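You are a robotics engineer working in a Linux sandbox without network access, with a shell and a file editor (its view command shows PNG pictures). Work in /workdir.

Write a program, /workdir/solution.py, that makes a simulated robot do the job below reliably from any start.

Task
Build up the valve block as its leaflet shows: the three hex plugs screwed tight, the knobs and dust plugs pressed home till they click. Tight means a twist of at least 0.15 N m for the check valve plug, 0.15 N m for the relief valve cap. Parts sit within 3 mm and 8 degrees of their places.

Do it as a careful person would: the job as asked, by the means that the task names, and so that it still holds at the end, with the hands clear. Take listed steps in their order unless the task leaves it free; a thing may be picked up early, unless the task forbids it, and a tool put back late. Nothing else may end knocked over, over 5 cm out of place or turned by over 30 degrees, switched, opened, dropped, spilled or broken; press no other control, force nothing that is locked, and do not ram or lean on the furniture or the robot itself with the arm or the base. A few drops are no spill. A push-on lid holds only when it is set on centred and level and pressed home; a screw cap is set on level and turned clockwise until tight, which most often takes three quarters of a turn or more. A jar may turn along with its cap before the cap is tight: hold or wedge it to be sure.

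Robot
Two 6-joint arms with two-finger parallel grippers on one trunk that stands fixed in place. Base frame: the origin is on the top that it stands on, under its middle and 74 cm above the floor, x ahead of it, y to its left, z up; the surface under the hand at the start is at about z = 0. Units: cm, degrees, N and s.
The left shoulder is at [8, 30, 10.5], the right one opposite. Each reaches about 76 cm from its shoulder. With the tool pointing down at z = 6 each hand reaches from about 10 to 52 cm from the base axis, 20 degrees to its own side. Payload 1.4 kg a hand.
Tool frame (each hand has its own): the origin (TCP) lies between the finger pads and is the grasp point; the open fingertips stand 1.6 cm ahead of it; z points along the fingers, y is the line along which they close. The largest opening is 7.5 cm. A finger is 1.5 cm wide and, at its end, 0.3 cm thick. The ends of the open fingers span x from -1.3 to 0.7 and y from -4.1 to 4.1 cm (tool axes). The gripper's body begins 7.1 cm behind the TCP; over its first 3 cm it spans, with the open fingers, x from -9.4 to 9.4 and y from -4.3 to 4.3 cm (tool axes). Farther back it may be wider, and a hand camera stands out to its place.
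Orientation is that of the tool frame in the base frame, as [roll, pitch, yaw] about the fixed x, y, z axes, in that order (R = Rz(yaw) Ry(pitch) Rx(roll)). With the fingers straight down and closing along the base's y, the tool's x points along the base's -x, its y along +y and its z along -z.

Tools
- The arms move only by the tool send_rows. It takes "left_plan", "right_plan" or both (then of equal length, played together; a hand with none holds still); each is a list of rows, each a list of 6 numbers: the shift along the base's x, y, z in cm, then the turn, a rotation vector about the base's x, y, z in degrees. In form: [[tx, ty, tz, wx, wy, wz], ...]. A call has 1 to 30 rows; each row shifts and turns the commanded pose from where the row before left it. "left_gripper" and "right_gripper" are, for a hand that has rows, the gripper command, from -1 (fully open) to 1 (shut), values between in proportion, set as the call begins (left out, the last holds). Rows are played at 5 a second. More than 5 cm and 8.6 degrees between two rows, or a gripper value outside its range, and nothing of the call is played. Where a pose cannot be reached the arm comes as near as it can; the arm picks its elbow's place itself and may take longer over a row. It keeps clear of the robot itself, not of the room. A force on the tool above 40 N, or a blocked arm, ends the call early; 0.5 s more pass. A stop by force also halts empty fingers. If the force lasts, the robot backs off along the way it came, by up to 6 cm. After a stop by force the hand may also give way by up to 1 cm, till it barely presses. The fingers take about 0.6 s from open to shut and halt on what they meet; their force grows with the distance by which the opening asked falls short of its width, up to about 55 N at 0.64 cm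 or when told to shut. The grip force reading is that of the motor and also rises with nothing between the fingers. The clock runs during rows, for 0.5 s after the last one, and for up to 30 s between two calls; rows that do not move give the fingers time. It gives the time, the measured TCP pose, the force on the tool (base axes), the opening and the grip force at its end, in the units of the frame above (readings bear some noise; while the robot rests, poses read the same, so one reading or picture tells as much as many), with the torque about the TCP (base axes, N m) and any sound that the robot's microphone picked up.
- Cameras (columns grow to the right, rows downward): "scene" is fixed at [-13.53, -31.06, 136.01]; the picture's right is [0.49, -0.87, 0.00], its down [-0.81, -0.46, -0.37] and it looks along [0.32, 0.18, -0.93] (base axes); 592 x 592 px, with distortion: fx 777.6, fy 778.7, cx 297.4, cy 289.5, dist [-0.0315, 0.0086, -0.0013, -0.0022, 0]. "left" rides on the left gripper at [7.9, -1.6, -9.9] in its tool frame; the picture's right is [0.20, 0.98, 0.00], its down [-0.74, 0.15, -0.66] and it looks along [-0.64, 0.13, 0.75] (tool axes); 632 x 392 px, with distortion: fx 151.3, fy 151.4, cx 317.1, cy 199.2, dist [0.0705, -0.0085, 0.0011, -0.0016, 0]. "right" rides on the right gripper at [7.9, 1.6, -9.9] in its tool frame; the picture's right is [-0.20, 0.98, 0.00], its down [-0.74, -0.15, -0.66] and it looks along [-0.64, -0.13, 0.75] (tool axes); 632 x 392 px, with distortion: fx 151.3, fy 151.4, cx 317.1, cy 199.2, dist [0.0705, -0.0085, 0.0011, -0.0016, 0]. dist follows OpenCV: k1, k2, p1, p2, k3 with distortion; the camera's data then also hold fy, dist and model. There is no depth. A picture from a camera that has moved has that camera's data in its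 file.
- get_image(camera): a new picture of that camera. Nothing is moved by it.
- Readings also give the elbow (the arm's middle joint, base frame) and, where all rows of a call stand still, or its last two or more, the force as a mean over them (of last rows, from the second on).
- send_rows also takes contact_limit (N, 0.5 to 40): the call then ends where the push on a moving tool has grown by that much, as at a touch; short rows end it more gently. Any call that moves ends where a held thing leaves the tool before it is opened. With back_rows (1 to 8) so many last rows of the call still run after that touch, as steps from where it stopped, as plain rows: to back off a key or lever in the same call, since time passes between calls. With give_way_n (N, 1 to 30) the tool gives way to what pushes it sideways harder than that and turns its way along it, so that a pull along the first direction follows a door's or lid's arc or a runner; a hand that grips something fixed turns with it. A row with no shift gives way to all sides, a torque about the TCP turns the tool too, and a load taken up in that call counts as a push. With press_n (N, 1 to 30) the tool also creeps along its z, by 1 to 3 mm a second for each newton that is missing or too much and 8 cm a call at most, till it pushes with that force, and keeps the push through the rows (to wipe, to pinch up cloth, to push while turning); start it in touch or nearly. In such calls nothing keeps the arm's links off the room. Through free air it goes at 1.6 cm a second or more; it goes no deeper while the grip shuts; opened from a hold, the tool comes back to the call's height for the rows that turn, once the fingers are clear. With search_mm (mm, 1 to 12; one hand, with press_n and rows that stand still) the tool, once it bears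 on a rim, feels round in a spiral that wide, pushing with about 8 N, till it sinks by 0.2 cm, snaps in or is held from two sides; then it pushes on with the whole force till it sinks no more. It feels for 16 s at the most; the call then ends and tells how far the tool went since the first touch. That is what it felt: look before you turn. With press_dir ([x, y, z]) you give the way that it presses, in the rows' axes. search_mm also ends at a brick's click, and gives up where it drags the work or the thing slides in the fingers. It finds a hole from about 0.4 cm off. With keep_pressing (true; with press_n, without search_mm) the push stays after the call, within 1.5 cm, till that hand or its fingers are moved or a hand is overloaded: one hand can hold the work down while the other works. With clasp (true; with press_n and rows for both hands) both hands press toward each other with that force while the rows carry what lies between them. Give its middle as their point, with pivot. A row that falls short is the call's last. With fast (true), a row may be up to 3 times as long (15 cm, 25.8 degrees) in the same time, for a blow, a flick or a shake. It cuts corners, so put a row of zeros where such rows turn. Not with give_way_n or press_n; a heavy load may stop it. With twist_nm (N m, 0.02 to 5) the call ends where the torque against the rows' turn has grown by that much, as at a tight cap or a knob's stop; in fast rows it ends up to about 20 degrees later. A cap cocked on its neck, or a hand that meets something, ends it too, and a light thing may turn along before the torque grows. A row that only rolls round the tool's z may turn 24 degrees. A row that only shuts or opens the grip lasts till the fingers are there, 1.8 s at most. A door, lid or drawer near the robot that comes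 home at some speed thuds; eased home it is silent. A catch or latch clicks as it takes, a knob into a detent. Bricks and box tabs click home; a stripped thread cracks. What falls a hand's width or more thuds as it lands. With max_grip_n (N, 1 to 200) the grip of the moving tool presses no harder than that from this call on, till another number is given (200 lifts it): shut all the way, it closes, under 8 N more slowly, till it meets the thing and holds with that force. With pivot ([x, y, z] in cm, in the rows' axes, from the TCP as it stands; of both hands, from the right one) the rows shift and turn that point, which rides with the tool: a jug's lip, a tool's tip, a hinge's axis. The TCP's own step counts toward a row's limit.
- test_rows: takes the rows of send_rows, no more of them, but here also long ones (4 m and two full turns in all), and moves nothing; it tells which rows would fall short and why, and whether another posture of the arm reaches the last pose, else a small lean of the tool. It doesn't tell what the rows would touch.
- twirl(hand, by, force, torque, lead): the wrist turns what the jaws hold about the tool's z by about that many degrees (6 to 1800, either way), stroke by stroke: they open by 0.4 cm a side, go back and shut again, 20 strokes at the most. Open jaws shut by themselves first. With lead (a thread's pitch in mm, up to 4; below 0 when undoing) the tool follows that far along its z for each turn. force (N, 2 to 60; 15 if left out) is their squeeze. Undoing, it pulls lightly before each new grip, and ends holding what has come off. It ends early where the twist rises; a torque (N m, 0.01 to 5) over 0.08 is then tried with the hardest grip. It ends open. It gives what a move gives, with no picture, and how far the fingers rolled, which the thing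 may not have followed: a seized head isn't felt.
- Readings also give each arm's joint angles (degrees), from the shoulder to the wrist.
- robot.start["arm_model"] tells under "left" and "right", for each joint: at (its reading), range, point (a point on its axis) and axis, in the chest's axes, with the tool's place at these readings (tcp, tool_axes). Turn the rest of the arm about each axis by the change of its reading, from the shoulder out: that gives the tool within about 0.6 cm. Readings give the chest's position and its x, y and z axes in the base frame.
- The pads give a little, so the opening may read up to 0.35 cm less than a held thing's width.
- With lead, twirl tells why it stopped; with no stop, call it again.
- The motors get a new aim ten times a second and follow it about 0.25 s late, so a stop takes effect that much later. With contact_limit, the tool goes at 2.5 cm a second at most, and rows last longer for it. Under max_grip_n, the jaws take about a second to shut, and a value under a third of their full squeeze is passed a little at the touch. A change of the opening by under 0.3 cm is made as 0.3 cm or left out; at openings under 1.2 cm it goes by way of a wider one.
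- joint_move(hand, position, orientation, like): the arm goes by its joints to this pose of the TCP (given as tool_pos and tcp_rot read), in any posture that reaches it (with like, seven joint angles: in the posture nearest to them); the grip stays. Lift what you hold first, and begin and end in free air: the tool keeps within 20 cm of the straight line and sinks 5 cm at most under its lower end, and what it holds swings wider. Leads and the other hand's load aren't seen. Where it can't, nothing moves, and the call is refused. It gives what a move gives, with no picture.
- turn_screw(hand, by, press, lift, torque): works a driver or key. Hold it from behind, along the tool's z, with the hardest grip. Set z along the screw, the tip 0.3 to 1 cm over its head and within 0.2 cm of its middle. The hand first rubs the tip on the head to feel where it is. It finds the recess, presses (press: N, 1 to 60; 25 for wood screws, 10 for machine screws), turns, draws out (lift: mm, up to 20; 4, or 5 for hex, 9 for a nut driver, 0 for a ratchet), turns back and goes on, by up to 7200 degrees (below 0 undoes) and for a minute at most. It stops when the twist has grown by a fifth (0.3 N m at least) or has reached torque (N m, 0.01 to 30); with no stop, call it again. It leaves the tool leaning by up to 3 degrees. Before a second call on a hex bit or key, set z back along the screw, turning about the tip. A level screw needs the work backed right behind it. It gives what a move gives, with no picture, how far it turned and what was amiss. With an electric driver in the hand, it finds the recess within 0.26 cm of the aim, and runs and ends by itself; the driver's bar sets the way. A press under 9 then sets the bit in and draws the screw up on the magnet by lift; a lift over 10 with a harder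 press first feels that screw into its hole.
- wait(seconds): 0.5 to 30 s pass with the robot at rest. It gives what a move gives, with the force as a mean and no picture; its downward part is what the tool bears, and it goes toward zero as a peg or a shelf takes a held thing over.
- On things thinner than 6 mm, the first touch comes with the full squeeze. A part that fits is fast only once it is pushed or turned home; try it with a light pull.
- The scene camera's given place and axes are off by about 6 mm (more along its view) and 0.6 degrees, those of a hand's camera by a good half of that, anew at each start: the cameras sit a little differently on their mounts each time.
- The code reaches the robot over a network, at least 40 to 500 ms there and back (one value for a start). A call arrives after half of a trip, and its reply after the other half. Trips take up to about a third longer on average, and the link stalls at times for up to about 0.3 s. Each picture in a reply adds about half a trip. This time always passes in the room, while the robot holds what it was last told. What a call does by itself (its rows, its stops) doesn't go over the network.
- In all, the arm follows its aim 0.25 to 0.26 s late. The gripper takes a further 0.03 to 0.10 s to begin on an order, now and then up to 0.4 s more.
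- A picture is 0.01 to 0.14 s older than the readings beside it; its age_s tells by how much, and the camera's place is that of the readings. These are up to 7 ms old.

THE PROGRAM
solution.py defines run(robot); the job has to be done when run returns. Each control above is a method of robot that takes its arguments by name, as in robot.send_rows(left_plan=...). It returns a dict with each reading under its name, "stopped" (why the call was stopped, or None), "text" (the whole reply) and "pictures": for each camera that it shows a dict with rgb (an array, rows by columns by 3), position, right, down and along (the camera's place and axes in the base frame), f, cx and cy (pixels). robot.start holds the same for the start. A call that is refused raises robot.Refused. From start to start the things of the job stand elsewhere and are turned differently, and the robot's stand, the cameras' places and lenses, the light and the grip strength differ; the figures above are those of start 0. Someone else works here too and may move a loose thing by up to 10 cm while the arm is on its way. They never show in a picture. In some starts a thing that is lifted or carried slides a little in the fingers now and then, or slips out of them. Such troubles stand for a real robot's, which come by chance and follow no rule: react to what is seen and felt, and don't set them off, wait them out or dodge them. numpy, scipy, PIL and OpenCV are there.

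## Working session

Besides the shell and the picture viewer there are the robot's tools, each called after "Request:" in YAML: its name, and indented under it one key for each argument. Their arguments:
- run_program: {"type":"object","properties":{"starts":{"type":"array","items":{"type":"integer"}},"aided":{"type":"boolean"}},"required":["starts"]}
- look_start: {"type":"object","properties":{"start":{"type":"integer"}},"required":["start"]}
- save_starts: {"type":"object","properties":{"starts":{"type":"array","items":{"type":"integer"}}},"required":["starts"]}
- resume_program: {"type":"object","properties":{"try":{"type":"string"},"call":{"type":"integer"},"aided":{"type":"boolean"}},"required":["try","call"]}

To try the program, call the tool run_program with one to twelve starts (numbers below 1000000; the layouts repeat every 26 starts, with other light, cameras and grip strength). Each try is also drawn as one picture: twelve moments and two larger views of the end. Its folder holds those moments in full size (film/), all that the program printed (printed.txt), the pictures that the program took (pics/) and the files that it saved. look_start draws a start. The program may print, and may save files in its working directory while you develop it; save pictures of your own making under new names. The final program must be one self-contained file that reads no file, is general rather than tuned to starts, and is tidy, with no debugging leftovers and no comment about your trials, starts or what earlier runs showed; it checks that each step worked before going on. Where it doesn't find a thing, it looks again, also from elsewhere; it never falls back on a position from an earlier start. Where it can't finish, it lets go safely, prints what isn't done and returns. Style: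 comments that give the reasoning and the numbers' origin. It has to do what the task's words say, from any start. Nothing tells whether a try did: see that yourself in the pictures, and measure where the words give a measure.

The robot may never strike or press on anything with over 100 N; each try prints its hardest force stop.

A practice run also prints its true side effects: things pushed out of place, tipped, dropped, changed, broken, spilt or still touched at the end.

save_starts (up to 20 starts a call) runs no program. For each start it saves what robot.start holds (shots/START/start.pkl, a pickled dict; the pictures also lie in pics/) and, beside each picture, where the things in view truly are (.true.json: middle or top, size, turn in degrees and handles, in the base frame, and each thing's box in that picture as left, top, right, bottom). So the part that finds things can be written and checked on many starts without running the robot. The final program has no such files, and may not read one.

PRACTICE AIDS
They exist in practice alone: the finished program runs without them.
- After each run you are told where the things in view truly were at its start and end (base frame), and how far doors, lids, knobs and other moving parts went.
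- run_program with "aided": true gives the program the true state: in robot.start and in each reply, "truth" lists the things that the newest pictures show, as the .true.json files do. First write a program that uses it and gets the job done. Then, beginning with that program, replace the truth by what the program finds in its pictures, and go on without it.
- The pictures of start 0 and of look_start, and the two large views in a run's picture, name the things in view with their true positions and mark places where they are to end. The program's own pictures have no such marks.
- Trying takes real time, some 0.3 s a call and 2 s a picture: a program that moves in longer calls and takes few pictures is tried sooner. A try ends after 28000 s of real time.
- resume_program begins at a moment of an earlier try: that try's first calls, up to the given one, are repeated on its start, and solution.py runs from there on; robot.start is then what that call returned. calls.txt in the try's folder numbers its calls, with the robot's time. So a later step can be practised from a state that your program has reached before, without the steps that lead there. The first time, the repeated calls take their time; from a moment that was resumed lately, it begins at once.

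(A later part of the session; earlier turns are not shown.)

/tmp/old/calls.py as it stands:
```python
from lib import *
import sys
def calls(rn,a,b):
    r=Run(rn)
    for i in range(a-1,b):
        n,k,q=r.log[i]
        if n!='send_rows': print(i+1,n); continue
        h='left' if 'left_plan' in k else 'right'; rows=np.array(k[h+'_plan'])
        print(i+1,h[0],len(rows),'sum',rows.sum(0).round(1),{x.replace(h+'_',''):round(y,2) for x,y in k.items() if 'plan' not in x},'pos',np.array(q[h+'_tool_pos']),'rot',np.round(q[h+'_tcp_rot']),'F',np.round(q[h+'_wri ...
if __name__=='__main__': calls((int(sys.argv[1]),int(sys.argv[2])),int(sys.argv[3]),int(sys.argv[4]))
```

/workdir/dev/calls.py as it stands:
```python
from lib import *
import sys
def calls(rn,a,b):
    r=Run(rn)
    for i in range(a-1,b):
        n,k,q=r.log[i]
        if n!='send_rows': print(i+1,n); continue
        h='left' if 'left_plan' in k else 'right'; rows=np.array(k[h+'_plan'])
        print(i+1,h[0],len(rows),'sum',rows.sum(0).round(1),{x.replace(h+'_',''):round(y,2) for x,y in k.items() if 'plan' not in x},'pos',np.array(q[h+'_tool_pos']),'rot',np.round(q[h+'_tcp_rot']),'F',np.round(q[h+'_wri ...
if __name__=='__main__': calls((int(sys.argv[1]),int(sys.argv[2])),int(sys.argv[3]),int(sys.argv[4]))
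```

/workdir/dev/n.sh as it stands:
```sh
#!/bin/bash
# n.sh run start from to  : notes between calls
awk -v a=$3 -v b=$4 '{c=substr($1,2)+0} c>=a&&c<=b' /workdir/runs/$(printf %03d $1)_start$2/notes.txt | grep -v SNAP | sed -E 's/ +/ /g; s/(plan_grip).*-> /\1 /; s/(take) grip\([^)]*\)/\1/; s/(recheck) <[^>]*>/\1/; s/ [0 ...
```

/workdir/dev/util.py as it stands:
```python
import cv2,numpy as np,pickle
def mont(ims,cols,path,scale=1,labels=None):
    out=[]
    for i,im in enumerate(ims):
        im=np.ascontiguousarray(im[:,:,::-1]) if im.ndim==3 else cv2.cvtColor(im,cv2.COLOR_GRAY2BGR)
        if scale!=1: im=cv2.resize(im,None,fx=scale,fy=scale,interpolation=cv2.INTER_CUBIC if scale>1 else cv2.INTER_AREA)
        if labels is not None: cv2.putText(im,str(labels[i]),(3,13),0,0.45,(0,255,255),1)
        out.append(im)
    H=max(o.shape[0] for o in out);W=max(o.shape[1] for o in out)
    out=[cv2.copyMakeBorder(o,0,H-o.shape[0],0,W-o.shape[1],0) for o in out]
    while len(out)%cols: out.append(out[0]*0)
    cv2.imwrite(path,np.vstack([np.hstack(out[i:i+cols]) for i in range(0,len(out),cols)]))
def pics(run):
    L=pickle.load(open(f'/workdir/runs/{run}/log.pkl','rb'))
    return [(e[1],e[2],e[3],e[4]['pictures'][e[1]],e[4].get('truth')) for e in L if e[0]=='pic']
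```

```bash
cd /workdir && cat src/40_parts.py src/50_room.py
```

```text
# ---------------------------------------------------------------------------------------------
# The parts, and how they show in a picture
# ---------------------------------------------------------------------------------------------


def arc(radius, centre, low, high, steps=9):
    """Rings (height, radius) of a ball's zone between two latitudes."""
    angle = np.radians(np.linspace(low, high, steps))
    return list(zip(centre + radius * np.sin(angle), radius * np.cos(angle)))


def stack(*drums):
    """Cylinders (top, radius) that stand on each other."""
    feet = [0] + [top for top, _ in drums]
    return [[(foot, radius), (top, radius)] for foot, (top, radius) in zip(feet, drums)]


def coil(radius, length):
    return dict(pieces=stack((length, radius)), rests=(0, 90), reversible=True, waist=length / 2,
                hole=[(0, radius - 0.2), (length, radius - 0.2)], faint=0.35)


def torus(radius):
    cord = arc(0.28, 0.28, -90, 90, 5)
    return dict(pieces=[[(z, radius - 0.3 + r) for z, r in cord]], rests=(0,), reversible=True,
                hole=[(z, radius - 0.3 - r) for z, r in cord], waist=0.28, width=0.5, faint=0.3,
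                least=0.28, squeeze=14)


class Kind:
    """A kind of part. All are round: convex pieces, each given by rings (height, radius).

    Heights count from the part's lower end as it is built in. rests are the tilts of its axis
    at which it can lie on a level surface. The pads take it at its waist; while it stands, the
    fingertips go down to its hem, if it has one, as what is below that goes into the block.
    faint is the share of its silhouette that may fail to show its colour. From the match least
    it counts as seen where it is expected, and from sure anywhere: shadows and marks match by
    up to 0.4, and so does polished steel.
    """

    def __init__(self, name, colour, count, pieces, rests, waist, hem=None, hole=(),
                 reversible=False, faint=0.5, least=0.1, sure=0.42, squeeze=30, width=None):
        self.name, self.colour, self.count = name, colour, count
        self.pieces = [np.array(piece, float) for piece in pieces]
        self.rings = np.vstack(self.pieces)
        self.hole = np.array(hole, float)
        self.length, self.radius = self.rings.max(0)
        self.rests, self.reversible = rests, reversible
        self.faint, self.least, self.sure = faint, least, sure
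        self.waist, self.hem, self.squeeze = waist, hem, squeeze
        self.width = width or 2 * max(np.interp(waist, *piece.T, left=0, right=0)
                                      for piece in self.pieces)

    def depth(self, axis):
        """How far the part reaches below its middle when its axis points that way."""
        rise = np.asarray(axis)[..., 2:]
        return ((self.length / 2 - self.rings[:, 0]) * rise
                + self.rings[:, 1] * np.sqrt(np.maximum(1 - rise ** 2, 0))).max(-1)

    def resting_axes(self):
        axes = []
        for tilt in np.radians(self.rests):
            count = 1 if np.sin(tilt) < 0.01 else 12
            around = circle(count)[:6 if self.reversible else None]
            axes += list(np.sin(tilt) * around + np.cos(tilt) * UP)
        return axes


BALL = Kind("steel ball", "steel", 2, [arc(0.95, 0.95, -90, 90)], (0,), 0.95, faint=0.35, sure=0.3)
POPPET = Kind("relief poppet", "yellow", 1, [[(0, 0.55), (0.6, 1.15), (1.8, 1.15)]],
              (0, 46, 90, 180), 1.2, 0.95)
CHECK_SPRING = Kind("check spring", "yellow", 2, hem=1.3, **coil(0.9, 2.0))
RELIEF_SPRING = Kind("relief spring", "red", 1, hem=1.5, **coil(1.1, 2.7))
CHECK_RING = Kind("check valve o-ring", "rubber", 2, **torus(1.65))
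RELIEF_RING = Kind("relief valve o-ring", "green", 1, **torus(1.85))
CHECK_PLUG = Kind("check valve plug", "steel", 2, stack((1.3, 0.95), (1.5, 1.8), (2.7, 1.45)),
                  (0, 55, 109, 180), 2.1, 1.75, faint=0.4)
RELIEF_CAP = Kind("relief valve cap", "yellow", 1, stack((1.3, 1.15), (1.5, 2.0), (3.2, 1.65)),
                  (0, 55, 103, 180), 2.4, 1.95)
RETURN_SPRING = Kind("return spring", "blue", 2, hem=1.15, **coil(0.7, 2.2))
SPOOL = Kind("valve spool", "steel", 2,
             stack((1.1, 0.78), (1.7, 0.45), (2.6, 0.78), (3.2, 0.45), (4.2, 0.78), (4.8, 0.45),
                   (6.55, 0.78), (7.7, 0.36)), (90,), 5.5, 4.6, faint=0.3, least=0.06, sure=0.1)
KNOB = Kind("spool knob", "black", 2, [arc(1.4, 1.1, -52, 90)], (0,), 1.1, squeeze=50)
DUST_PLUGS = {
    colour: Kind(f"{colour} dust plug", colour, 1, stack((1.0, 0.72), (1.2, 1.2), (2.3, 0.84)),
                 (0, 64, 108, 180), 1.8, 1.45, squeeze=40)
    for colour in PORTS}
KINDS = [BALL, POPPET, CHECK_SPRING, RELIEF_SPRING, CHECK_RING, RELIEF_RING, CHECK_PLUG, RELIEF_CAP,
         RETURN_SPRING, SPOOL, KNOB, *DUST_PLUGS.values()]
RINGS = (CHECK_RING, RELIEF_RING)


def across(axis):
    """Two unit vectors square to an axis and to each other."""
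    first = unit(np.cross(axis, [1.0, 0, 0] if abs(axis[0]) < 0.8 else [0, 1.0, 0]))
    return np.array([first, np.cross(axis, first)])


def tilt_of(axis):
    return np.degrees(np.arccos(np.clip(np.asarray(axis)[..., 2], -1, 1)))


class Part:
    """A part by its middle and its axis, in the base frame or, while held, in the tool frame."""

    ROUND = circle(20)[:, :2]

    def __init__(self, kind, centre, axis=UP):
        self.kind = kind
        self.centre, self.axis = np.array(centre, float), unit(np.array(axis, float))
        # What the pictures said of it: the views, its score in them and the share of a full one.
        self.views, self.gain, self.match = [], 0.0, 0.0
        self.doubtful = False  # another pose would fit them nearly as well
        self.perched = False  # in a hole or on a peg, which fixes its height and its axis

    @property
    def seen(self):
        return self.match > self.kind.least

    def at(self, height):
        """The point of its axis at that height above its lower end."""
        return self.centre + (np.asarray(height)[..., None] - self.kind.length / 2) * self.axis

    @property
    def foot(self):
        """The height of its lowest point."""
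        return self.centre[2] - self.kind.depth(self.axis)

    def points(self, rings):
        spokes = self.ROUND @ across(self.axis)
        return self.at(rings[:, 0])[:, None] + rings[:, 1, None, None] * spokes

    def posed(self, origin, axes):
        return Part(self.kind, origin + axes @ self.centre, axes @ self.axis)

    def seen_from(self, origin, axes):
        return self.posed(-axes.T @ origin, axes.T)

    def tip(self, axis):
        """Turns it about its waist."""
        self.centre = self.at(self.kind.waist) + (self.kind.length / 2 - self.kind.waist) * axis
        self.axis = axis

    def clashes(self, other):
        """Whether two parts would take up the same room, beyond the errors of their places."""
        reach = sum(min(part.kind.radius, part.kind.length / 2) for part in (self, other))
        return norm(self.centre - other.centre) < max(1.2, reach - 0.6)

    def rods(self):
        return [(self.at((piece[0, 0] + piece[-1, 0]) / 2), self.axis, piece[:, 1].max(),
                 (piece[-1, 0] - piece[0, 0]) / 2) for piece in self.kind.pieces]

    def balls(self):
        radius = min(self.kind.radius, self.kind.length / 2)
        heights = np.linspace(radius, self.kind.length - radius, 2 + int(self.kind.length / 2))
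        centres = self.at(heights)
        if self.kind in RINGS:
            centres = self.points(np.array([[radius, self.kind.radius - radius]]))[0, ::2]
        return np.c_[centres, np.full(len(centres), radius)]


def grown(image, size):
    return cv2.dilate(image, cv2.getStructuringElement(cv2.MORPH_ELLIPSE, (size, size)))


def log_colours(rgb):
    """Red over green, green over blue, and brightness, as logarithms."""
    red, green, blue = cv2.split(np.log(cv2.GaussianBlur(np.float32(rgb), (0, 0), 0.6) + 6))
    return cv2.merge([red - green, green - blue, green])


def surroundings(image):
    """The median over some 50 pixels of an image with values from 0 to 5.6."""
    coarse = cv2.resize(image * 45, None, fx=0.25, fy=0.25, interpolation=cv2.INTER_AREA)
    median = cv2.medianBlur(np.clip(coarse + 0.5, 0, 255).astype(np.uint8), 13)
    return cv2.resize(median.astype(np.float32), image.shape[::-1]) / 45


def colour_map(view, colour):
    """How surely each pixel has that colour, from 0 to 1.

    Hues count from the bench's brown in the same camera, which takes out the colour cast.
    Against that brown, wood is 0.1 yellower and anything grey has 0.45 less of both ratios.
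    """
    if "maps" not in view.cache:
        warm, sunny, light = cv2.split(log_colours(view.rgb) - np.float32([*view.arm.tint, 0]))

        def trimmed(hue, excess):
            """A blurred edge lies where a channel's excess, not its ratio, is down to half."""
            excess = np.maximum(excess, 0) * np.exp(light)
            return grown(hue, 5) * ramp(excess / (grown(excess, 5) + 1), 0.2, 0.6)

        yellow = trimmed(ramp(sunny - 0.8 * warm, 0.25, 0.55) * ramp(warm, -0.35, -0.2),
                         0.9 - np.exp(-sunny))
        maps = dict(red=trimmed(ramp(warm, 0.2, 0.5), np.exp(warm) - 1.05),
                    blue=trimmed(ramp(-sunny, 0.4, 0.65), np.exp(-sunny) - 1),
                    green=trimmed(np.minimum(ramp(-warm, 0.1, 0.35), ramp(sunny, -0.05, 0.1))
                                  * (1 - yellow), 1 - np.exp(warm)), yellow=yellow)
        # The fringe of a blue or green part passes through grey.
        plain = 1 - grown(np.maximum(maps["blue"], maps["green"]), 7)
        pale = -warm - sunny
        sheen = np.clip(surroundings(pale + 2) - 2, -0.05, 0.14)
        grey = ramp(pale - 0.8 * sheen, 0.06, 0.28) * plain
        lighter = light - surroundings(light)
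        dark = ramp(-lighter, 0.3, 0.8) * plain * ramp(pale, -0.3, -0.05)
        groove = cv2.morphologyEx(light, cv2.MORPH_BLACKHAT, np.ones((9, 9), np.uint8))
        maps.update(black=np.maximum(grey * (1 - ramp(lighter, 0.1, 0.5)), dark),
                    rubber=np.maximum(ramp(groove, 0.15, 0.5) * plain * ramp(pale, -0.3, -0.1), dark),
                    steel=grey * ramp(lighter, -0.8, -0.4),
                    pale=ramp(pale, 0.08, 0.25), wood=ramp(sunny, -0.02, 0.12))
        view.cache["maps"] = {name: np.uint8(255 * values) for name, values in maps.items()}
    return view.cache["maps"][colour] / np.float32(255)


def slopes(image):
    """Squared slopes of an image, over all its channels: with the angle doubled, and in size."""
    x, y = (np.atleast_3d(cv2.Sobel(image, cv2.CV_32F, *way, scale=1 / 8))
            for way in ((1, 0), (0, 1)))
    return (x * x - y * y).sum(2), 2 * (x * y).sum(2), (x * x + y * y).sum(2)


class Patch:
    """A small, straight-on, undistorted cut of a view round a point, to hold parts against.

    A part scores by its colour inside its silhouette and by edges along its outlines.
    """

    SLACK = 11  # cells by which a part is shifted about
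    BAND = 0.5  # a cm of outline counts as much as this many square cm of colour

    def __init__(self, view, centre, half, step):
        self.view, self.step = view, step
        self.range = norm(centre - view.eye)
        self.ray = (centre - view.eye) / self.range
        self.plane = across(self.ray)
        self.half = int(half / step) + self.SLACK
        grid = np.arange(-self.half, self.half + 1) * step
        self.points = centre + np.stack(np.meshgrid(grid, grid), -1) @ self.plane
        self.pixels = view.pixel(self.points).astype(np.float32)
        self.known = view.holds(self.points, 1).astype(np.float32)
        self.evidence = {}

    def cut(self, image):
        return cv2.remap(image, self.pixels, None, cv2.INTER_LINEAR,
                         borderMode=cv2.BORDER_REPLICATE)

    def project(self, points):
        way = points - self.view.eye
        scale = self.range / self.step / (way @ self.ray)
        return (way @ self.plane.T) * scale[..., None] + self.half

    def canvas(self):
        """A blank sheet three times as fine as the patch."""
        return np.zeros(3 * np.array(self.known.shape), np.uint8)

    def corners(self, points):
        """Points on a canvas, as OpenCV takes them."""
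        return np.round((self.project(points) * 3 + 1) * 16).astype(np.int32)

    def paint(self, canvas, points, shade):
        hull = cv2.convexHull(self.corners(points).reshape(-1, 2))
        return cv2.fillConvexPoly(canvas, hull, shade, cv2.LINE_8, 4)

    def shrunk(self, canvas):
        return cv2.resize(canvas, self.known.shape, interpolation=cv2.INTER_AREA) / np.float32(100)

    def drawing(self, part):
        """A part with its sides at 1 and the end faces that show at 2."""
        kind, canvas = part.kind, self.canvas()
        order = 1 if part.axis @ self.ray < 0 else -1
        for piece in kind.pieces[::order]:
            points = part.points(piece)[::order]
            self.paint(canvas, points, 100)
            if len(piece) < 5:  # the other pieces are rounded
                self.paint(canvas, points[-1], 200)
        if len(kind.hole):
            points = part.points(kind.hole)[::order]
            self.paint(canvas, points[-1], 100)
            canvas *= np.maximum.reduce([self.paint(np.ones_like(canvas), ring, 0)
                                         for ring in points])
        return self.shrunk(canvas)

    def gleam(self, part):
        """Where polished steel looks grey as it mirrors the room above, and not the brown bench."""
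        canvas = self.canvas()
        for piece in part.kind.pieces[::1 if part.axis @ self.ray < 0 else -1]:
            points = part.points(np.vstack([piece[0] * [1, 0], piece, piece[-1] * [1, 0]]))
            beside = np.roll(points, -1, 1)
            facets = np.stack([points[:-1], beside[:-1], beside[1:], points[1:]], 2).reshape(-1, 4, 3)
            normals = unit(np.cross(facets[:, 2] - facets[:, 0], facets[:, 3] - facets[:, 1]))
            facing = normals @ self.ray
            lit = (facing < 0) & ((self.ray - 2 * facing[:, None] * normals) @ self.view.up > 0.1)
            self.paint(canvas, points, 0)
            for facet in self.corners(facets[lit]):
                cv2.fillConvexPoly(canvas, facet, 100, cv2.LINE_8, 4)
        return self.shrunk(canvas)

    def hide(self, part):
        self.known *= 1 - grown(np.minimum(self.drawing(part), 1), 5)

    def clues(self, kind):
        """What each cell adds if it is inside the part, or on an outline that runs either way."""
        if "edges" not in self.evidence:
            along, slant, size = slopes(log_colours(self.cut(self.view.rgb)))
            scale = grown(size, 5) + (0.35 * self.step) ** 2
            sure = 1 - grown(1 - self.known, 3)
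            self.evidence["edges"] = [along / scale * sure, slant / scale * sure, -0.15 * sure]
        if kind not in self.evidence:
            share = (self.cut(colour_map(self.view, kind.colour)) - kind.faint) * self.known
            self.evidence[kind] = cv2.merge([share] + self.evidence["edges"]) * self.step ** 2
        return self.evidence[kind]

    def scores(self, part):
        """The part's score at each shift by whole cells, and the most that it could score."""
        kind = part.kind
        drawing = self.drawing(part)
        coloured = self.gleam(part) if kind.colour == "steel" else drawing
        along, slant, size = slopes(cv2.GaussianBlur(drawing, (0, 0), 0.5))
        weight = self.BAND / self.step * np.minimum(np.sqrt(size), 0.4) / (size + 1e-6)
        shape = cv2.merge([np.minimum(coloured, 1), along * weight, slant * weight, size * weight])
        inner = slice(self.SLACK, -self.SLACK)
        most = (shape * self.known[..., None]).sum((0, 1)) @ [1 - kind.faint, 0, 0, 0.5]
        return (cv2.matchTemplate(self.clues(kind), shape[inner, inner], cv2.TM_CCORR),
                most * self.step ** 2)


def best_place(patches, part, shifts):
    """The part, moved by that one of the shifts at which it scores best in all patches."""
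    total, most = np.zeros(len(shifts)), 1e-3
    for patch in patches:
        scores, full = patch.scores(part)
        if len(patches) > 1:  # views from far apart agree only to about 0.2 cm
            scores = (scores + 2 * grown(scores, 5)) / 3
        moves = patch.project(part.centre + shifts) - patch.project(part.centre) + patch.SLACK
        total += map_coordinates(scores, moves.T[::-1], order=3, mode="nearest")
        most += full
    found = Part(part.kind, part.centre + shifts[total.argmax()], part.axis)
    found.views = [patch.view for patch in patches]
    found.gain, found.match = total.max() / len(patches), total.max() / most
    return found


def square(half, step):
    """Level shifts that fill a square."""
    steps = np.arange(-half, half + step / 2, step)
    return np.array([[x, y, 0] for x in steps for y in steps])
# ---------------------------------------------------------------------------------------------
# What the hands must keep clear of, and ways round it
# ---------------------------------------------------------------------------------------------

TRAY_TOP = 1.8
TRAY_HALF = np.array([11.0, 9.0, TRAY_TOP])
KIT_HALF = np.array([12.1, 11.6, TRAY_TOP])  # the tray of another kit, which stands to the left
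FOOT_HALF = np.array([2.1, BLOCK_HALF[1] + 2.6, 0.8])  # the block's two feet


def length(first, second):
    """Roughly how many cm the hand sweeps between two postures."""
    return norm((first - second) * [0.6, 0.6, 0.5, 0.3, 0.3, 0.15])


def box_distance(points, centre, axes, half):
    beyond = np.abs((points - centre) @ axes) - half
    return norm(np.maximum(beyond, 0)) + np.minimum(beyond.max(-1), 0)


def rod_distance(points, centre, axis, radius, half):
    along = (points - centre) @ axis
    aside = norm(points - centre - along[..., None] * axis) - radius
    along = np.abs(along) - half
    return (np.hypot(np.maximum(aside, 0), np.maximum(along, 0))
            + np.minimum(np.maximum(aside, along), 0))


def meets_box(eye, rays, reach, centre, axes, half):
    """Which rays from the eye enter a box within that reach."""
    rays, eye = rays @ axes, (eye - centre) @ axes
    ends = np.stack([-half - eye, half - eye], -2) / np.where(rays == 0, 1e-9, rays)[..., None, :]
    enter, leave = ends.min(-2).max(-1), ends.max(-2).min(-1)
    return (enter < leave) & (leave > 0) & (enter < reach)


class Room:
    """The bench with all that stands on it, as boxes and rods."""

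    def __init__(self, arms):
        self.arms = arms
        self.block = None
        self.trays = []  # (centre, axes, half sizes)
        self.kit, self.pegs = [], []
        self.parts, self.fitted = [], []  # the loose parts, and those built in
        self.surveyed = False
        # Until the leaflet is found, it is taken to be as near as it could stand.
        self.leaflets = [self.board(43.0, 0.0, 0.0, 120.0)]
        self.random = np.random.default_rng(0)

    @staticmethod
    def board(x, y, heading, half_width):
        """A leaflet by the middle of its foot. It leans back by 18 degrees on a stand 20 cm deep."""
        axes = turn([0, 0, heading]) @ turn([0, 18, 0])
        half = np.array([10.5, half_width, 20.0])
        return np.array([x, y, 0]) + axes @ [half[0], 0, half[2] - 4], axes, half

    def body(self):
        """The block and its feet."""
        middle, axes = self.block.origin * [1, 1, 0], self.block.axes
        return [(middle, axes, np.r_[BLOCK_HALF, TOP]), (middle, axes, FOOT_HALF)]

    def boxes(self):
        boxes = self.trays + self.kit + self.leaflets
        if not self.surveyed:  # nothing on the bench is taller than a spool in its tray
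            boxes = boxes + [(np.zeros(3), np.eye(3), np.array([99, 199, 8.3]))]
        if self.block is not None:
            middle = self.block.origin
            boxes = boxes + self.body() + [
                (middle + [0, -69, 0], np.eye(3), np.array([99, 20, 99])),  # the bench's end wall
                (middle + [66, 0, 0], np.eye(3), np.array([20, 199, 99])),  # its back wall
                (middle + [-58, -60, 0], np.eye(3), np.array([20, 20, 99]))]  # its corner behind
        return boxes

    def level(self, point):
        """The height of what a part at that place (any stack) stands on."""
        flat = np.asarray(point) * [1, 1, 0]
        return np.max([np.zeros(flat.shape[:-1])] + [
            half[2] * (box_distance(flat, centre, axes, half) < 0)
            for centre, axes, half in self.boxes() if half[2] < 8], axis=0)

    def bears(self, part):
        """Whether a part can lie there: within the error of its place, not sunk nor afloat."""
        balls = part.balls()
        sunk = max((balls[:, 3] - box_distance(balls[:, :3], *box)).max()
                   for box in self.boxes() if box[2][2] < 8)
        return sunk < 0.55 and self.level(part.centre + 0.6 * circle(6)).max() > part.foot - 0.1

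    def unclear(self, view, points, level, grey=False):
        """Where a view cannot tell about parts that stand on that level.

        That is where something is in front, and for grey parts also where grey things are behind.
        """
        way = points - view.eye
        reach, rays = norm(way), unit(way)
        if grey:
            reach = np.maximum(reach, (level - view.eye[2]) / np.minimum(rays[..., 2], -1e-3) + 0.3)
        unclear = lookup(view.hidden, view.pixel(points)) > 0
        plates = [(arm.base, np.eye(3), np.array([3.9, 10.3, 0.5])) for arm in self.arms]
        for box in self.boxes() + plates:
            if box[2][2] > level + 0.1 and not (grey and any(box is tray for tray in self.trays)):
                unclear |= meets_box(view.eye, rays, reach, box[0], box[1], box[2] + 0.15 * grey)
        for tray in self.trays if grey and level < 1 else ():
            unclear |= meets_box(view.eye, rays, norm(way), *tray)
        for centre, radius in zip(*view.bulk):
            along = rays @ (centre - view.eye)
            unclear |= ((norm(centre - view.eye) ** 2 - along ** 2 < radius ** 2)
                        & (along > 0) & (along < reach + radius * grey))
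        return unclear

    def behind_block(self, eye, points, margin):
        """Whether the block, grown by a margin, hides points from an eye (any stacks)."""
        middle, axes, half = self.body()[0]
        return meets_box(eye, unit(points - eye), norm(points - eye), middle, axes, half + margin)

    def tall(self):
        """The built-in parts that stand out of the block."""
        return [part for part in self.fitted if part.at(part.kind.length)[2] > TOP + 0.3]

    def rods(self, skip=()):
        rods = [(np.zeros(3), UP, 5.0, 4.5), (np.array([-1.0, 0, 0]), UP, 3.0, 60.0)]  # the mast
        rods += [(arm.base, UP, 5.0, 13.5) for arm in self.arms] + self.pegs
        for part in self.parts + self.fitted:
            if part not in skip:
                rods += part.rods()
        return rods

    def clearance(self, arm, joints, opening, load=None, skip=(), now=False):
        """The least gap between the arm at these joint angles (any stack) and anything else.

        The leaflet, the wall and the robot itself are known less well and count as nearer.
        The other arm counts as folded away, unless the question is about now.
        """
        centres, radii = arm.balls(joints, opening, load)
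        gap = centres[..., 2].copy()
        for box in self.boxes():
            gap = np.minimum(gap, box_distance(centres, *box) - (0.7 if box[2][2] > 15 else 0))
        low, high = centres.reshape(-1, 3).min(0) - 12, centres.reshape(-1, 3).max(0) + 12
        for rod in self.rods(skip):
            if (low[:2] < rod[0][:2]).all() and (rod[0][:2] < high[:2]).all():
                gap = np.minimum(gap, rod_distance(centres, *rod))
        gap = (gap - radii).min(-1)
        gap = np.minimum(gap, arm.own_gap(joints) + 0.4)
        points = arm.chain(joints)[2]
        # With the wrist over the arm's own foot, the least error swings the whole arm about.
        gap = np.minimum(gap, norm((points[..., 4, :] - arm.base)[..., :2]) - 8)
        for snag in arm.snags:
            gap = np.minimum(gap, length(joints, snag) / 2 - 1.5)
        for other in self.arms:
            if other is not arm:
                for centre, radius in zip(*other.bulk(None if now else other.home)):
                    gap = np.minimum(gap, (norm(centres - centre) - radii - radius - 1.5).min(-1))
        return gap

    def route(self, arm, goal, opening, margin=1.5):
        """Joint angles to pass on the way to a goal.

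        The shortest way through a net of random postures; a link is checked only once a
        shortest way uses it.
        """
        start = arm.joints

        def gaps(joints):
            return self.clearance(arm, joints, opening, arm.load, now=True)

        ends = gaps(np.array([start, goal]))

        def passable(first, second):
            count = int(length(first, second) / 1.2) + 2
            joints = first + np.linspace(0, 1, count)[:, None] * (second - first)
            # Near either end the arm may be as close to things as it is there.
            needed = np.minimum.reduce([np.full(count, margin)] + [
                gap - 0.15 + 0.12 * length(joints, end) for gap, end in zip(ends, (start, goal))])
            return (gaps(joints) >= needed).all()

        if passable(start, goal):
            return goal[None]
        for scatter in (0.6, 1.2, 2.0):
            vias = start + self.random.uniform(-0.4, 1.4, (300, 1)).clip(0, 1) * (goal - start)
            vias = vias + self.random.normal(size=(300, 6)) * scatter * [8, 14, 14, 12, 8, 12]
            vias = np.clip(vias, *(arm.limits.T + arm.offsets + [[3], [-3]]))
            nodes = np.vstack([start, goal, vias[gaps(vias) > margin + 0.3][:70]])
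            cost = length(nodes[:, None], nodes) + 4
            checked = np.zeros(cost.shape, bool)
            for _ in range(120):
                before = dijkstra(cost, indices=1, return_predecessors=True)[1]
                if before[0] < 0:
                    break
                way = [0]
                while way[-1] != 1:
                    way.append(before[way[-1]])
                for i, j in zip(way, way[1:]):
                    if not checked[i, j] and not passable(nodes[i], nodes[j]):
                        cost[i, j] = cost[j, i] = 0
                        break
                    checked[i, j] = checked[j, i] = True
                else:
                    return nodes[way[1:]]
        raise Trouble("there is no clear way")
```

```bash
cd /workdir/dev && python calls.py 35 244 815 850 | cut -c1-260; cat ../dev/job.py | head -120
```

```text
815 l 4 sum [-0.   0.  -0.4  0.   0.   0. ] {} pos [39.01 15.42  3.67] rot [-178.   14.  162.] F [0. 1. 8.] w 3.67  
816 l 5 sum [-0.   0.  -0.4  0.   0.   0. ] {} pos [39.01 15.44  3.66] rot [-178.   14.  162.] F [ 1.  1. 12.] w 3.67  
817 l 11 sum [ 1.1  0.1  7.9 -1.  -2.5  0.1] {'gripper': 0.24} pos [39.43 15.47  8.21] rot [-178.   14.  162.] F [-0. -1. -2.] w 2.86  
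818 get_image
819 l 5 sum [-0.   0.5 -3.2  1.5  1.8  0.1] {} pos [39.77 15.65  7.15] rot [-178.   15.  162.] F [-0.  1.  2.] w 2.86  
820 l 4 sum [ 0.5 -0.6  1.1 -0.9 -1.9  0.5] {} pos [39.98 15.51  7.21] rot [-179.   15.  162.] F [-0. -0.  0.] w 2.86  
821 l 4 sum [-0.8  0.1 -0.1  0.1  1.9 -0.2] {} pos [39.73 15.51  7.21] rot [-178.   15.  162.] F [-1.  0. -1.] w 2.86  
822 l 7 sum [0. 0. 0. 0. 0. 0.] {'gripper': 1.0, 'max_grip_n': 30} pos [39.76 15.59  7.2 ] rot [-178.   15.  162.] F [-1. -1.  0.] w 1.51  
823 l 7 sum [ 0.6 -0.   3.3 -1.4 -1.9 -0.9] {} pos [39.72 15.59  8.99] rot [-178.   14.  162.] F [-1. -1. -2.] w 1.51  
824 l 11 sum [-12.5 -23.8   4.8   2.4   0.7 -40.8] {} pos [27.67 -8.21 15.52] rot [-178.   15.  121.] F [-4.  4. -4.] w 1.51  
825 l 6 sum [ 4.7  3.7 -0.2 -1.9 -2.3 11.1] {} pos [32.03 -4.63 14.04] rot [-178.   15.  131.] F [ 3. -4.  2.] w 1.51  
826 l 6 sum [-0.4 -0.4  1.2  1.8  2.3 -0.4] {} pos [31.81 -4.73 16.54] rot [-178.   14.  131.] F [-3.  5. -4.] w 1.51  
827 l 3 sum [-0.1  0.1 -0.1 -0.5 -0.3  0.3] {} pos [31.77 -4.76 15.51] rot [-178.   13.  131.] F [ 2. -3.  2.] w 1.51  
828 l 3 sum [ 0.   0.  -0.5  0.1 -0.1 -0.6] {} pos [31.83 -4.78 14.63] rot [-178.   13.  131.] F [ 3. -4.  1.] w 1.51  
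829 l 3 sum [-0.   0.  -0.5  0.   0.   0. ] {} pos [31.79 -4.76 14.09] rot [-178.   13.  131.] F [ 4. -3.  1.] w 1.51  
830 l 3 sum [-0.   0.  -0.5  0.   0.   0. ] {} pos [31.79 -4.77 13.66] rot [-178.   13.  131.] F [ 3. -4.  2.] w 1.51  
831 l 3 sum [-0.   0.  -0.5  0.   0.   0. ] {} pos [31.82 -4.79 13.12] rot [-178.   13.  131.] F [ 3. -4.  1.] w 1.51  
832 l 3 sum [-0.   0.  -0.5  0.   0.   0. ] {} pos [31.77 -4.76 12.58] rot [-178.   13.  131.] F [ 4. -5.  0.] w 1.51  
833 l 3 sum [-0.   0.  -0.5  0.   0.   0. ] {} pos [31.73 -4.75 12.12] rot [-178.   13.  131.] F [ 3. -4.  1.] w 1.51  
834 l 3 sum [-0.   0.  -0.5  0.   0.   0. ] {} pos [31.74 -4.77 11.59] rot [-178.   13.  131.] F [ 3. -4.  1.] w 1.51  
835 l 3 sum [ 0.3  0.2 -0.5  0.   0.   0.5] {} pos [31.87 -4.63 11.12] rot [-178.   13.  131.] F [ 3. -5.  0.] w 1.51  
836 l 3 sum [-0.   0.  -0.5  0.   0.   0. ] {} pos [31.9  -4.68 10.7 ] rot [-178.   13.  131.] F [ 3. -4.  1.] w 1.51  
837 l 3 sum [-0.   0.  -0.5  0.   0.   0. ] {} pos [31.9  -4.67 10.2 ] rot [-178.   13.  131.] F [ 2. -4. -0.] w 1.51  
838 l 3 sum [-0.   0.  -0.5  0.   0.   0. ] {} pos [31.86 -4.63  9.66] rot [-178.   13.  131.] F [ 3. -4.  1.] w 1.51  
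839 l 3 sum [-0.   0.  -0.5  0.   0.   0. ] {} pos [31.84 -4.6   9.18] rot [-178.   13.  131.] F [ 2. -5.  0.] w 1.51  
840 l 3 sum [-0.   0.  -0.5  0.   0.   0. ] {} pos [31.83 -4.54  8.66] rot [-178.   13.  131.] F [ 3. -4.  1.] w 1.51  
841 l 3 sum [-0.   0.  -0.5  0.   0.   0. ] {} pos [31.82 -4.54  8.64] rot [-178.   13.  131.] F [ 2. -4.  2.] w 1.51  
842 l 3 sum [-0.   0.  -0.5  0.   0.   0. ] {} pos [31.81 -4.53  8.62] rot [-178.   14.  131.] F [ 2. -3.  3.] w 1.51  
843 l 4 sum [-0.   0.  -0.5 -0.   0.   0. ] {} pos [31.79 -4.53  8.61] rot [-178.   14.  131.] F [ 1. -2.  4.] w 1.51  
844 l 4 sum [0. 0. 0. 0. 0. 0.] {'gripper': 0.41} pos [31.93 -4.5   8.63] rot [-178.   14.  131.] F [ 1. -3.  4.] w 2.21  
845 l 6 sum [-0.2 -0.3  2.8  0.9  0.9  0.5] {'max_grip_n': 200} pos [31.88 -4.76 11.32] rot [-178.   14.  131.] F [-2.  3. -2.] w 2.21  
846 l 23 sum [ -8.6  44.2  11.9  -2.1 -11.8  79.8] {} pos [23.82 39.52 23.2 ] rot [-178.   28. -149.] F [ 1. -0.  1.] w 2.21  
847 r 5 sum [ 0.7  0.4  0.4  0.8 -0.1  1.7] {} pos [ 24.23 -28.44  22.59] rot [-178.   22. -172.] F [-1.  1. -2.] w 2.03  
848 l 5 sum [ 0.9  1.1  0.6  1.6 -0.9  0.5] {} pos [23.94 39.95 22.92] rot [-178.   27. -148.] F [-0. -1. -2.] w 2.21  
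849 r 5 sum [-0.1  0.1  0.6  0.9 -2.3 -0.7] {} pos [ 23.98 -28.35  22.96] rot [-179.   24. -172.] F [-0.  1. -1.] w 2.03  
# ---- tracing of the real job (dev only)
Grip.__new__.__defaults__=(0,0,0,0)
def _t(p,name,lim=99):
    T=[t for t in (_STATE['truth'] or []) if name.endswith(t['name'])]
    t=min(T,key=lambda t:norm(p-t['centre'])) if T else None
    return t if t is not None and norm(p-t['centre'])<lim else None
def _s(x):
    if isinstance(x,Part): return f"<{x.kind.name} {np.round(x.centre,2)} t{tilt_of(x.axis):.0f} g{x.gain:.1f} m{x.match:.2f}>"
    if isinstance(x,Arm): return x.hand
    if isinstance(x,Seat): return f"[{x.kind.name} {x.bore[1]:+.1f}]"
    if isinstance(x,Grip): return f"grip({x.arm.hand} tilt {tilt_of(-x.axes[:,2]):.0f} op {x.opening:.1f} direct {x.direct} askew {x.askew} risk {x.risk:.1f} left {x.left:.0f} q {np.round(x.joints[0])})"
    if isinstance(x,View): return f"pic{getattr(x,'number','')}"
    if isinstance(x,Kind): return x.name
    if isinstance(x,(tuple,list)): return ' '.join(_s(y) for y in x[:6])
    if isinstance(x,np.ndarray): return str(np.round(x,2)) if x.size<=3 else ''
    return str(x)[:120]
def _trace(cls,name,after=None,before=None,quiet=False):
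    f=cls.__dict__.get(name)
    if f is None: return
    def g(self,*a,**k):
        if before: before(self,*a)
        try: r=f(self,*a,**k)
        except Trouble as e:
            if not hasattr(e,'seen'): note('  !!',name,type(e).__name__,e); e.seen=1
            raise
        except Exception as e:
            if not hasattr(e,'seen'): note('  !! BUG',name,type(e).__name__,e,_tb.format_exc()[-700:].replace('\n',' // ')); e.seen=1
            raise
        x=after(self,r,*a) if after else ''
        if not quiet: note('  '+name,_s(a),'->',_s(r),'|',x if x is not None else '')
        return r
    setattr(cls,name,g)
def _vs(part):
    t=part and _t(part.centre,part.kind.name,12)
    return t and f"truth-belief {np.round(t['centre']-part.centre,2)} tilt {t['tilt']}"
def _held(job,arm,err=0):
    if arm.load is None: return ''
    p,A=arm.pose(); c=arm.load.posed(p,A).centre+err; t=_t(c,arm.load.kind.name,4)
    return f"pic{_STATE['pics']} w {arm.width} "+(f"truth-belief(tool) {np.round((t['centre']-c)@A,2)} tilt {t['tilt']}" if t else '')
_snap=Bench.snap
def _sn(self,arm):
    v=_snap(self,arm); _LASTV[0]=v; d=_VIEWS[-1]
    d.update(load=None if arm.load is None else (arm.load.kind.name,arm.load.centre.copy(),arm.load.axis.copy()),why=[f.name for f in _tb.extract_stack()[-7:-1] if f.name!='g'],
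             parts=[(p.kind.name,p.centre.copy(),p.axis.copy(),p.perched) for p in self.room.parts],fitted=[(p.kind.name,p.centre.copy()) for p in self.room.fitted],seat=_STATE.get('seat'))
    return v
Bench.snap=_sn
def _fit0(job,seat):
    _STATE['seat']=(seat.kind.name,seat.bore); note('FIT',_s(seat),'cpu',round(_time.process_time()))
    if SNAPS: save(job,_s(seat))
def _fit1(job,r,seat):
    t=_t(seat.part().centre,seat.kind.name,5); return f"pic{_STATE['pics']} "+(f"truth {np.round(t['centre']-seat.part().centre,2)} tilt {t['tilt']}" if t else 'no truth')
_trace(Job,'fit',_fit1,_fit0)
_trace(Job,'tighten',lambda j,r,seat:(j.snap(max(j.arms,key=lambda a:norm(a.joints-a.home))) and _fit1(j,r,seat)))
_trace(Job,'is_tight',lambda j,r,arm:(j.twist(arm),arm.width))
def _again(j,arm): return f' local {np.round(arm.local,2)}'
_inh=Finder.in_hand; _LASTV=[0]
_trace(Job,'hover',lambda j,r,arm,seat:_held(j,arm)+_again(j,arm))
_trace(Handler,'touch'); _trace(Job,'over'); _trace(Job,'centre_ring'); _trace(Job,'ring_offset',lambda j,r,arm,seat:_fit1(j,r,seat)); _trace(Job,'has_dropped'); _trace(Handler,'take_stock',before=lambda j,*a:note('  STOCK'),quiet=True); _trace(Handler,'examine')
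_loc=Finder.locate
def _lo(f,views,part,*a):
    r=_loc(f,views,part,*a)
    if _tb.extract_stack()[-2].name in('take',): note('    look',_s(r),'shift',r and r.centre-part.centre,_vs(r))
    return r
Finder.locate=_lo
_trace(Job,'lower'); _trace(Job,'press_home'); _trace(Job,'recover',before=lambda j,*a:note('  RECOVER'),quiet=True)
_trace(Handler,'plan_grip',quiet=True); _trace(Handler,'set_down'); _trace(Handler,'search',before=lambda j,*a:note('  SEARCH',_s(a)))
_trace(Handler,'take',lambda j,r,grip,*a:_held(j,grip.arm)); _trace(Bench,'look_at'); _trace(Bench,'travel',quiet=True); _trace(Handler,'fetch',quiet=True)
_trace(Finder,'recheck',lambda f,r,part,view:str(_vs(r or part))+(' DOUBT' if r and r.doubtful else ''))
_trace(Finder,'find_hole',lambda f,r,k,v:k.axis); _trace(Handler,'plan_rest')
_trace(Finder,'in_hand',lambda f,r,arm,*a:f"shift {np.round(r.centre-arm.load.centre,2)}")
_trace(Arm,'push',lambda a,r,*x:(a.load.posed(*a.pose()).at(0).round(2).tolist(),a.reply[a.hand+'_wrist_force'],a.reply.get('heard'),a.width))
_h=Job.height; _HC=[0]
def _hh(arm):
    r=_h(arm)
    if _HC[0]!=_STATE['calls']: note('    height',r,arm.load.posed(*arm.pose()).at(0),arm.reply[arm.hand+'_wrist_force'],arm.reply.get('heard') or '')
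    _HC[0]=_STATE['calls']; return r
Job.height=staticmethod(_hh)
_send=Arm.send
def _sd(self,*a,**k):
    try: return _send(self,*a,**k)
    finally:
        r=self.reply
        if r['stopped'] and 'torque grew' not in r['stopped'] or 'out of reach' in r['text']: note('    STOP',self.hand,r['stopped'],[l for l in r['text'].split('\n') if 'reach' in l])
        if r.get('heard'): note('    heard',r['heard'])
Arm.send=_sd
SNAPS=True
def _prep(job,r): 
    keep(job); note('block',job.block.origin,'able',[a.hand for a in job.able],'cpu',round(_time.process_time()))
    for p in job.room.parts: note('   ',_s(p))
_trace(Job,'prepare',_prep,quiet=True)
def _main(robot):
    if 'RESUME' in globals():
        job=load(robot,*RESUME); keep(job)
        try: job.build(); print('built')
        except Trouble as e: print('Not done:',e)
        job.stand_back()
    elif 'MODE' in globals(): MODE(robot)
    else: _run(robot)Traceback (most recent call last):
  File "/workdir/dev/calls.py", line 10, in <module>
    if __name__=='__main__': calls((int(sys.argv[1]),int(sys.argv[2])),int(sys.argv[3]),int(sys.argv[4]))
                             ~~~~~^^^^^^^^^^^^^^^^^^^^^^^^^^^^^^^^^^^^^^^^^^^^^^^^^^^^^^^^^^^^^^^^^^^^^^^
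  File "/workdir/dev/calls.py", line 6, in calls
    n,k,q=r.log[i]
          ~~~~~^^^
IndexError: list index out of range
```

```bash
cd /workdir/dev && W=220 ./n.sh 35 244 822 830 | head -20; cat lib.py | head -80; cat calls.py
```

```text
[823 p113] take <valve spool [40.15 15.97 4.45] t0 g2.7 m0.35> pic112 -> None | pic113 w 1.51 truth-belief(tool) [ 0.15 -0.09 -0.27] tilt 1
[825 p113] !! travel Trouble the left arm did not get there
[825 p113] RECOVER
[826 p113] !! plan_rest Trouble there is no place for the valve spool
[826 p113] RECOVER
[826 p113] !! plan_rest Trouble there is no place for the valve spool
[826 p113] RECOVER
[826 p113] !! plan_rest Trouble there is no place for the valve spool
[826 p113] RECOVER
[826 p113] !! plan_rest Trouble there is no place for the valve spool
[826 p113] RECOVER
[826 p113] !! plan_rest Trouble there is no place for the valve spool
[826 p113] RECOVER
[826 p113] !! plan_rest Trouble there is no place for the valve spool
[826 p113] RECOVER
[826 p113] !! plan_rest Trouble there is no place for the valve spool
[826 p113] RECOVER
[826 p113] !! plan_rest Trouble there is no place for the valve spool
[826 p113] RECOVER
[826 p113] !! plan_rest Trouble there is no place for the valve spool
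import glob,sys
_src=''.join(open(f).read()+'\n\n' for f in sorted(glob.glob('/workdir/src/*.py')))
open('/workdir/dev/_all.py','w').write(_src)
from _all import *
from util import mont,pics
import pickle
np.set_printoptions(linewidth=200,suppress=True,precision=2)
def start(s): return pickle.load(open(f'/workdir/shots/{s%26}/start.pkl','rb'))
def rpy(a): return Rotation.from_euler('xyz',a,degrees=True).as_matrix()
import os
class Run:
    def __init__(s,name):
        if isinstance(name,tuple): name=f'{name[0]:03d}_start{name[1]}'
        s.name=name; s.dir=f'/workdir/runs/{name}'; s.__dict__.update(pickle.load(open(s.dir+'/log.pkl','rb')))
        s.files=[f for f in sorted(os.listdir(s.dir+'/pics'),key=lambda f:int(f.split('_')[0])) if f.endswith('.png') and not f.startswith('000_')]
        s.picrep=[e for e in s.log if e[0]=='get_image']; s.files=s.files[len(s.files)-len(s.picrep):]
        e=s.extra
        while 'from' in e:
            d=pickle.load(open(f"/workdir/runs/{e['from'][0]}/log.pkl",'rb')); s.start=d['start']; e=d['extra']
        s.arms={h:Arm(s,h) for h in('left','right')}
        for h,t in s.extra.get('tint',{}).items(): s.arms[h].tint=t
        if 'offsets' in s.extra:
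            for h,a in s.arms.items(): a.offsets=s.extra['offsets'][h]; a.mount=s.extra['mount'][h]; a.shift=s.extra.get('shift',{}).get(h,np.zeros(3))
            s.block=Block(*s.extra['block'])
        s.vd={v['number']:v for v in s.views}
    def rgb(s,n): return np.ascontiguousarray(cv2.imread(s.dir+'/pics/'+s.files[n-1])[:,:,::-1])
    def view(s,n,final=True):
        p=dict(list(s.picrep[n-1][2]['pictures'].values())[0]); p['rgb']=s.rgb(n); v=View(p); v.number=n
        if n in s.vd:
            d=s.vd[n]; v.arm=s.arms[d['hand']]; v.motors=d['motors']; v.opening=d['opening']; v.truth=d['truth']
            v.eye,v.axes=v.arm.camera(v.motors+v.arm.offsets) if final else (d['eye'],d['axes'])
        return v
def crop(v,p,half=2.6,size=110,up=UP):
    """virtual pinhole view centred on p, world-up upright"""
    z=unit(p-v.eye); x=unit(np.cross(z,up)); y=np.cross(z,x); g=np.linspace(-half,half,size)
    P=p+g[None,:,None]*x+g[:,None,None]*y; px=v.pixel(P).astype(np.float32)
    return cv2.remap(v.rgb,px[...,0],px[...,1],cv2.INTER_CUBIC)
def things(r):
    T=[]
    for d in r.views:
        for t in (d['truth'] or []):
            if not any(t['name']==u['name'] and norm(np.array(t['centre'])-u['centre'])<1 for u in T): T.append(t)
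    return T
def bench(r):
    """Bench with the run's final calibration and all views furnished"""
    b=Bench.__new__(Bench); b.arms=list(r.arms.values()); b.room=Room(b.arms); b.room.block=r.block; b.views=[]; b.able=b.arms
    for n,d in r.vd.items():
        last=[e for e in r.log[:d['call']] if 'left_tool_pos' in e[2]]
        for a in b.arms:
            if last: a.read(last[-1][2])
        b.views.append(b.furnish(r.view(n)))
    for a in b.arms: a.tint=bench_tint([v for v in b.views if v.arm is a],r.block)
    return b
RUNS=[(9,4),(9,12)]+[(10,s) for s in (26,34,41,43,45,50)]
class _NoRobot:
    def test_rows(s,**k): return {'text':'ok'}
def snapshot(run,n,cls=None):
    import _all
    class U(pickle.Unpickler):
        def persistent_load(s,p):
            if p[0]=='robot': return _NoRobot()
            if p[0]=='kind': return next(k for k in KINDS if k.name==p[1])
            return getattr(_all,p[1])
    job,t=U(open(f'/workdir/runs/{run}/snap_{n}.pkl','rb')).load()
    return job,t
def show(patch,part,size=150):
    """picture+overlay | colour | edges"""
    im=patch.cut(patch.view.rgb).astype(np.float32); im=np.clip(im*min(150/np.median(im),2.0),0,255); e=patch.clues(part.kind)/patch.step**2
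    z=lambda a:cv2.resize(np.clip(a,0,255).astype(np.uint8),(size,size),interpolation=cv2.INTER_CUBIC)
    d=cv2.resize(patch.drawing(part),(size,size),interpolation=cv2.INTER_LINEAR); ed=cv2.Canny((d*100).astype(np.uint8),60,100)>0
    a=z(im); o=a.copy(); o[ed]=(0,255,0)
    c=z(np.dstack([(e[...,0]+part.kind.faint)*255]*2+[(e[...,0]+part.kind.faint)*255*patch.known])); g=z(np.dstack([np.hypot(e[...,1],e[...,2])*255]*3))
    return [a,o,c,g]
_B={}
def scene(rn):
    if rn not in _B:
        r=Run(rn); b=bench(r); V=[v for v in b.views if v.opening>7 and v.eye[2]>14]; find_furniture(b.room,V); _B[rn]=(r,b,V,Finder(b.room))
    return _B[rn]
Grip.__new__.__defaults__=(0,0,0,0)
from lib import *
import sys
def calls(rn,a,b):
    r=Run(rn)
    for i in range(a-1,b):
        n,k,q=r.log[i]
        if n!='send_rows': print(i+1,n); continue
        h='left' if 'left_plan' in k else 'right'; rows=np.array(k[h+'_plan'])
        print(i+1,h[0],len(rows),'sum',rows.sum(0).round(1),{x.replace(h+'_',''):round(y,2) for x,y in k.items() if 'plan' not in x},'pos',np.array(q[h+'_tool_pos']),'rot',np.round(q[h+'_tcp_rot']),'F',np.round(q[h+'_wrist_force']),'w',q[h+'_width'],(q['stopped'] or '')[:20],q.get('heard') or '')
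if __name__=='__main__': calls((int(sys.argv[1]),int(sys.argv[2])),int(sys.argv[3]),int(sys.argv[4]))
```

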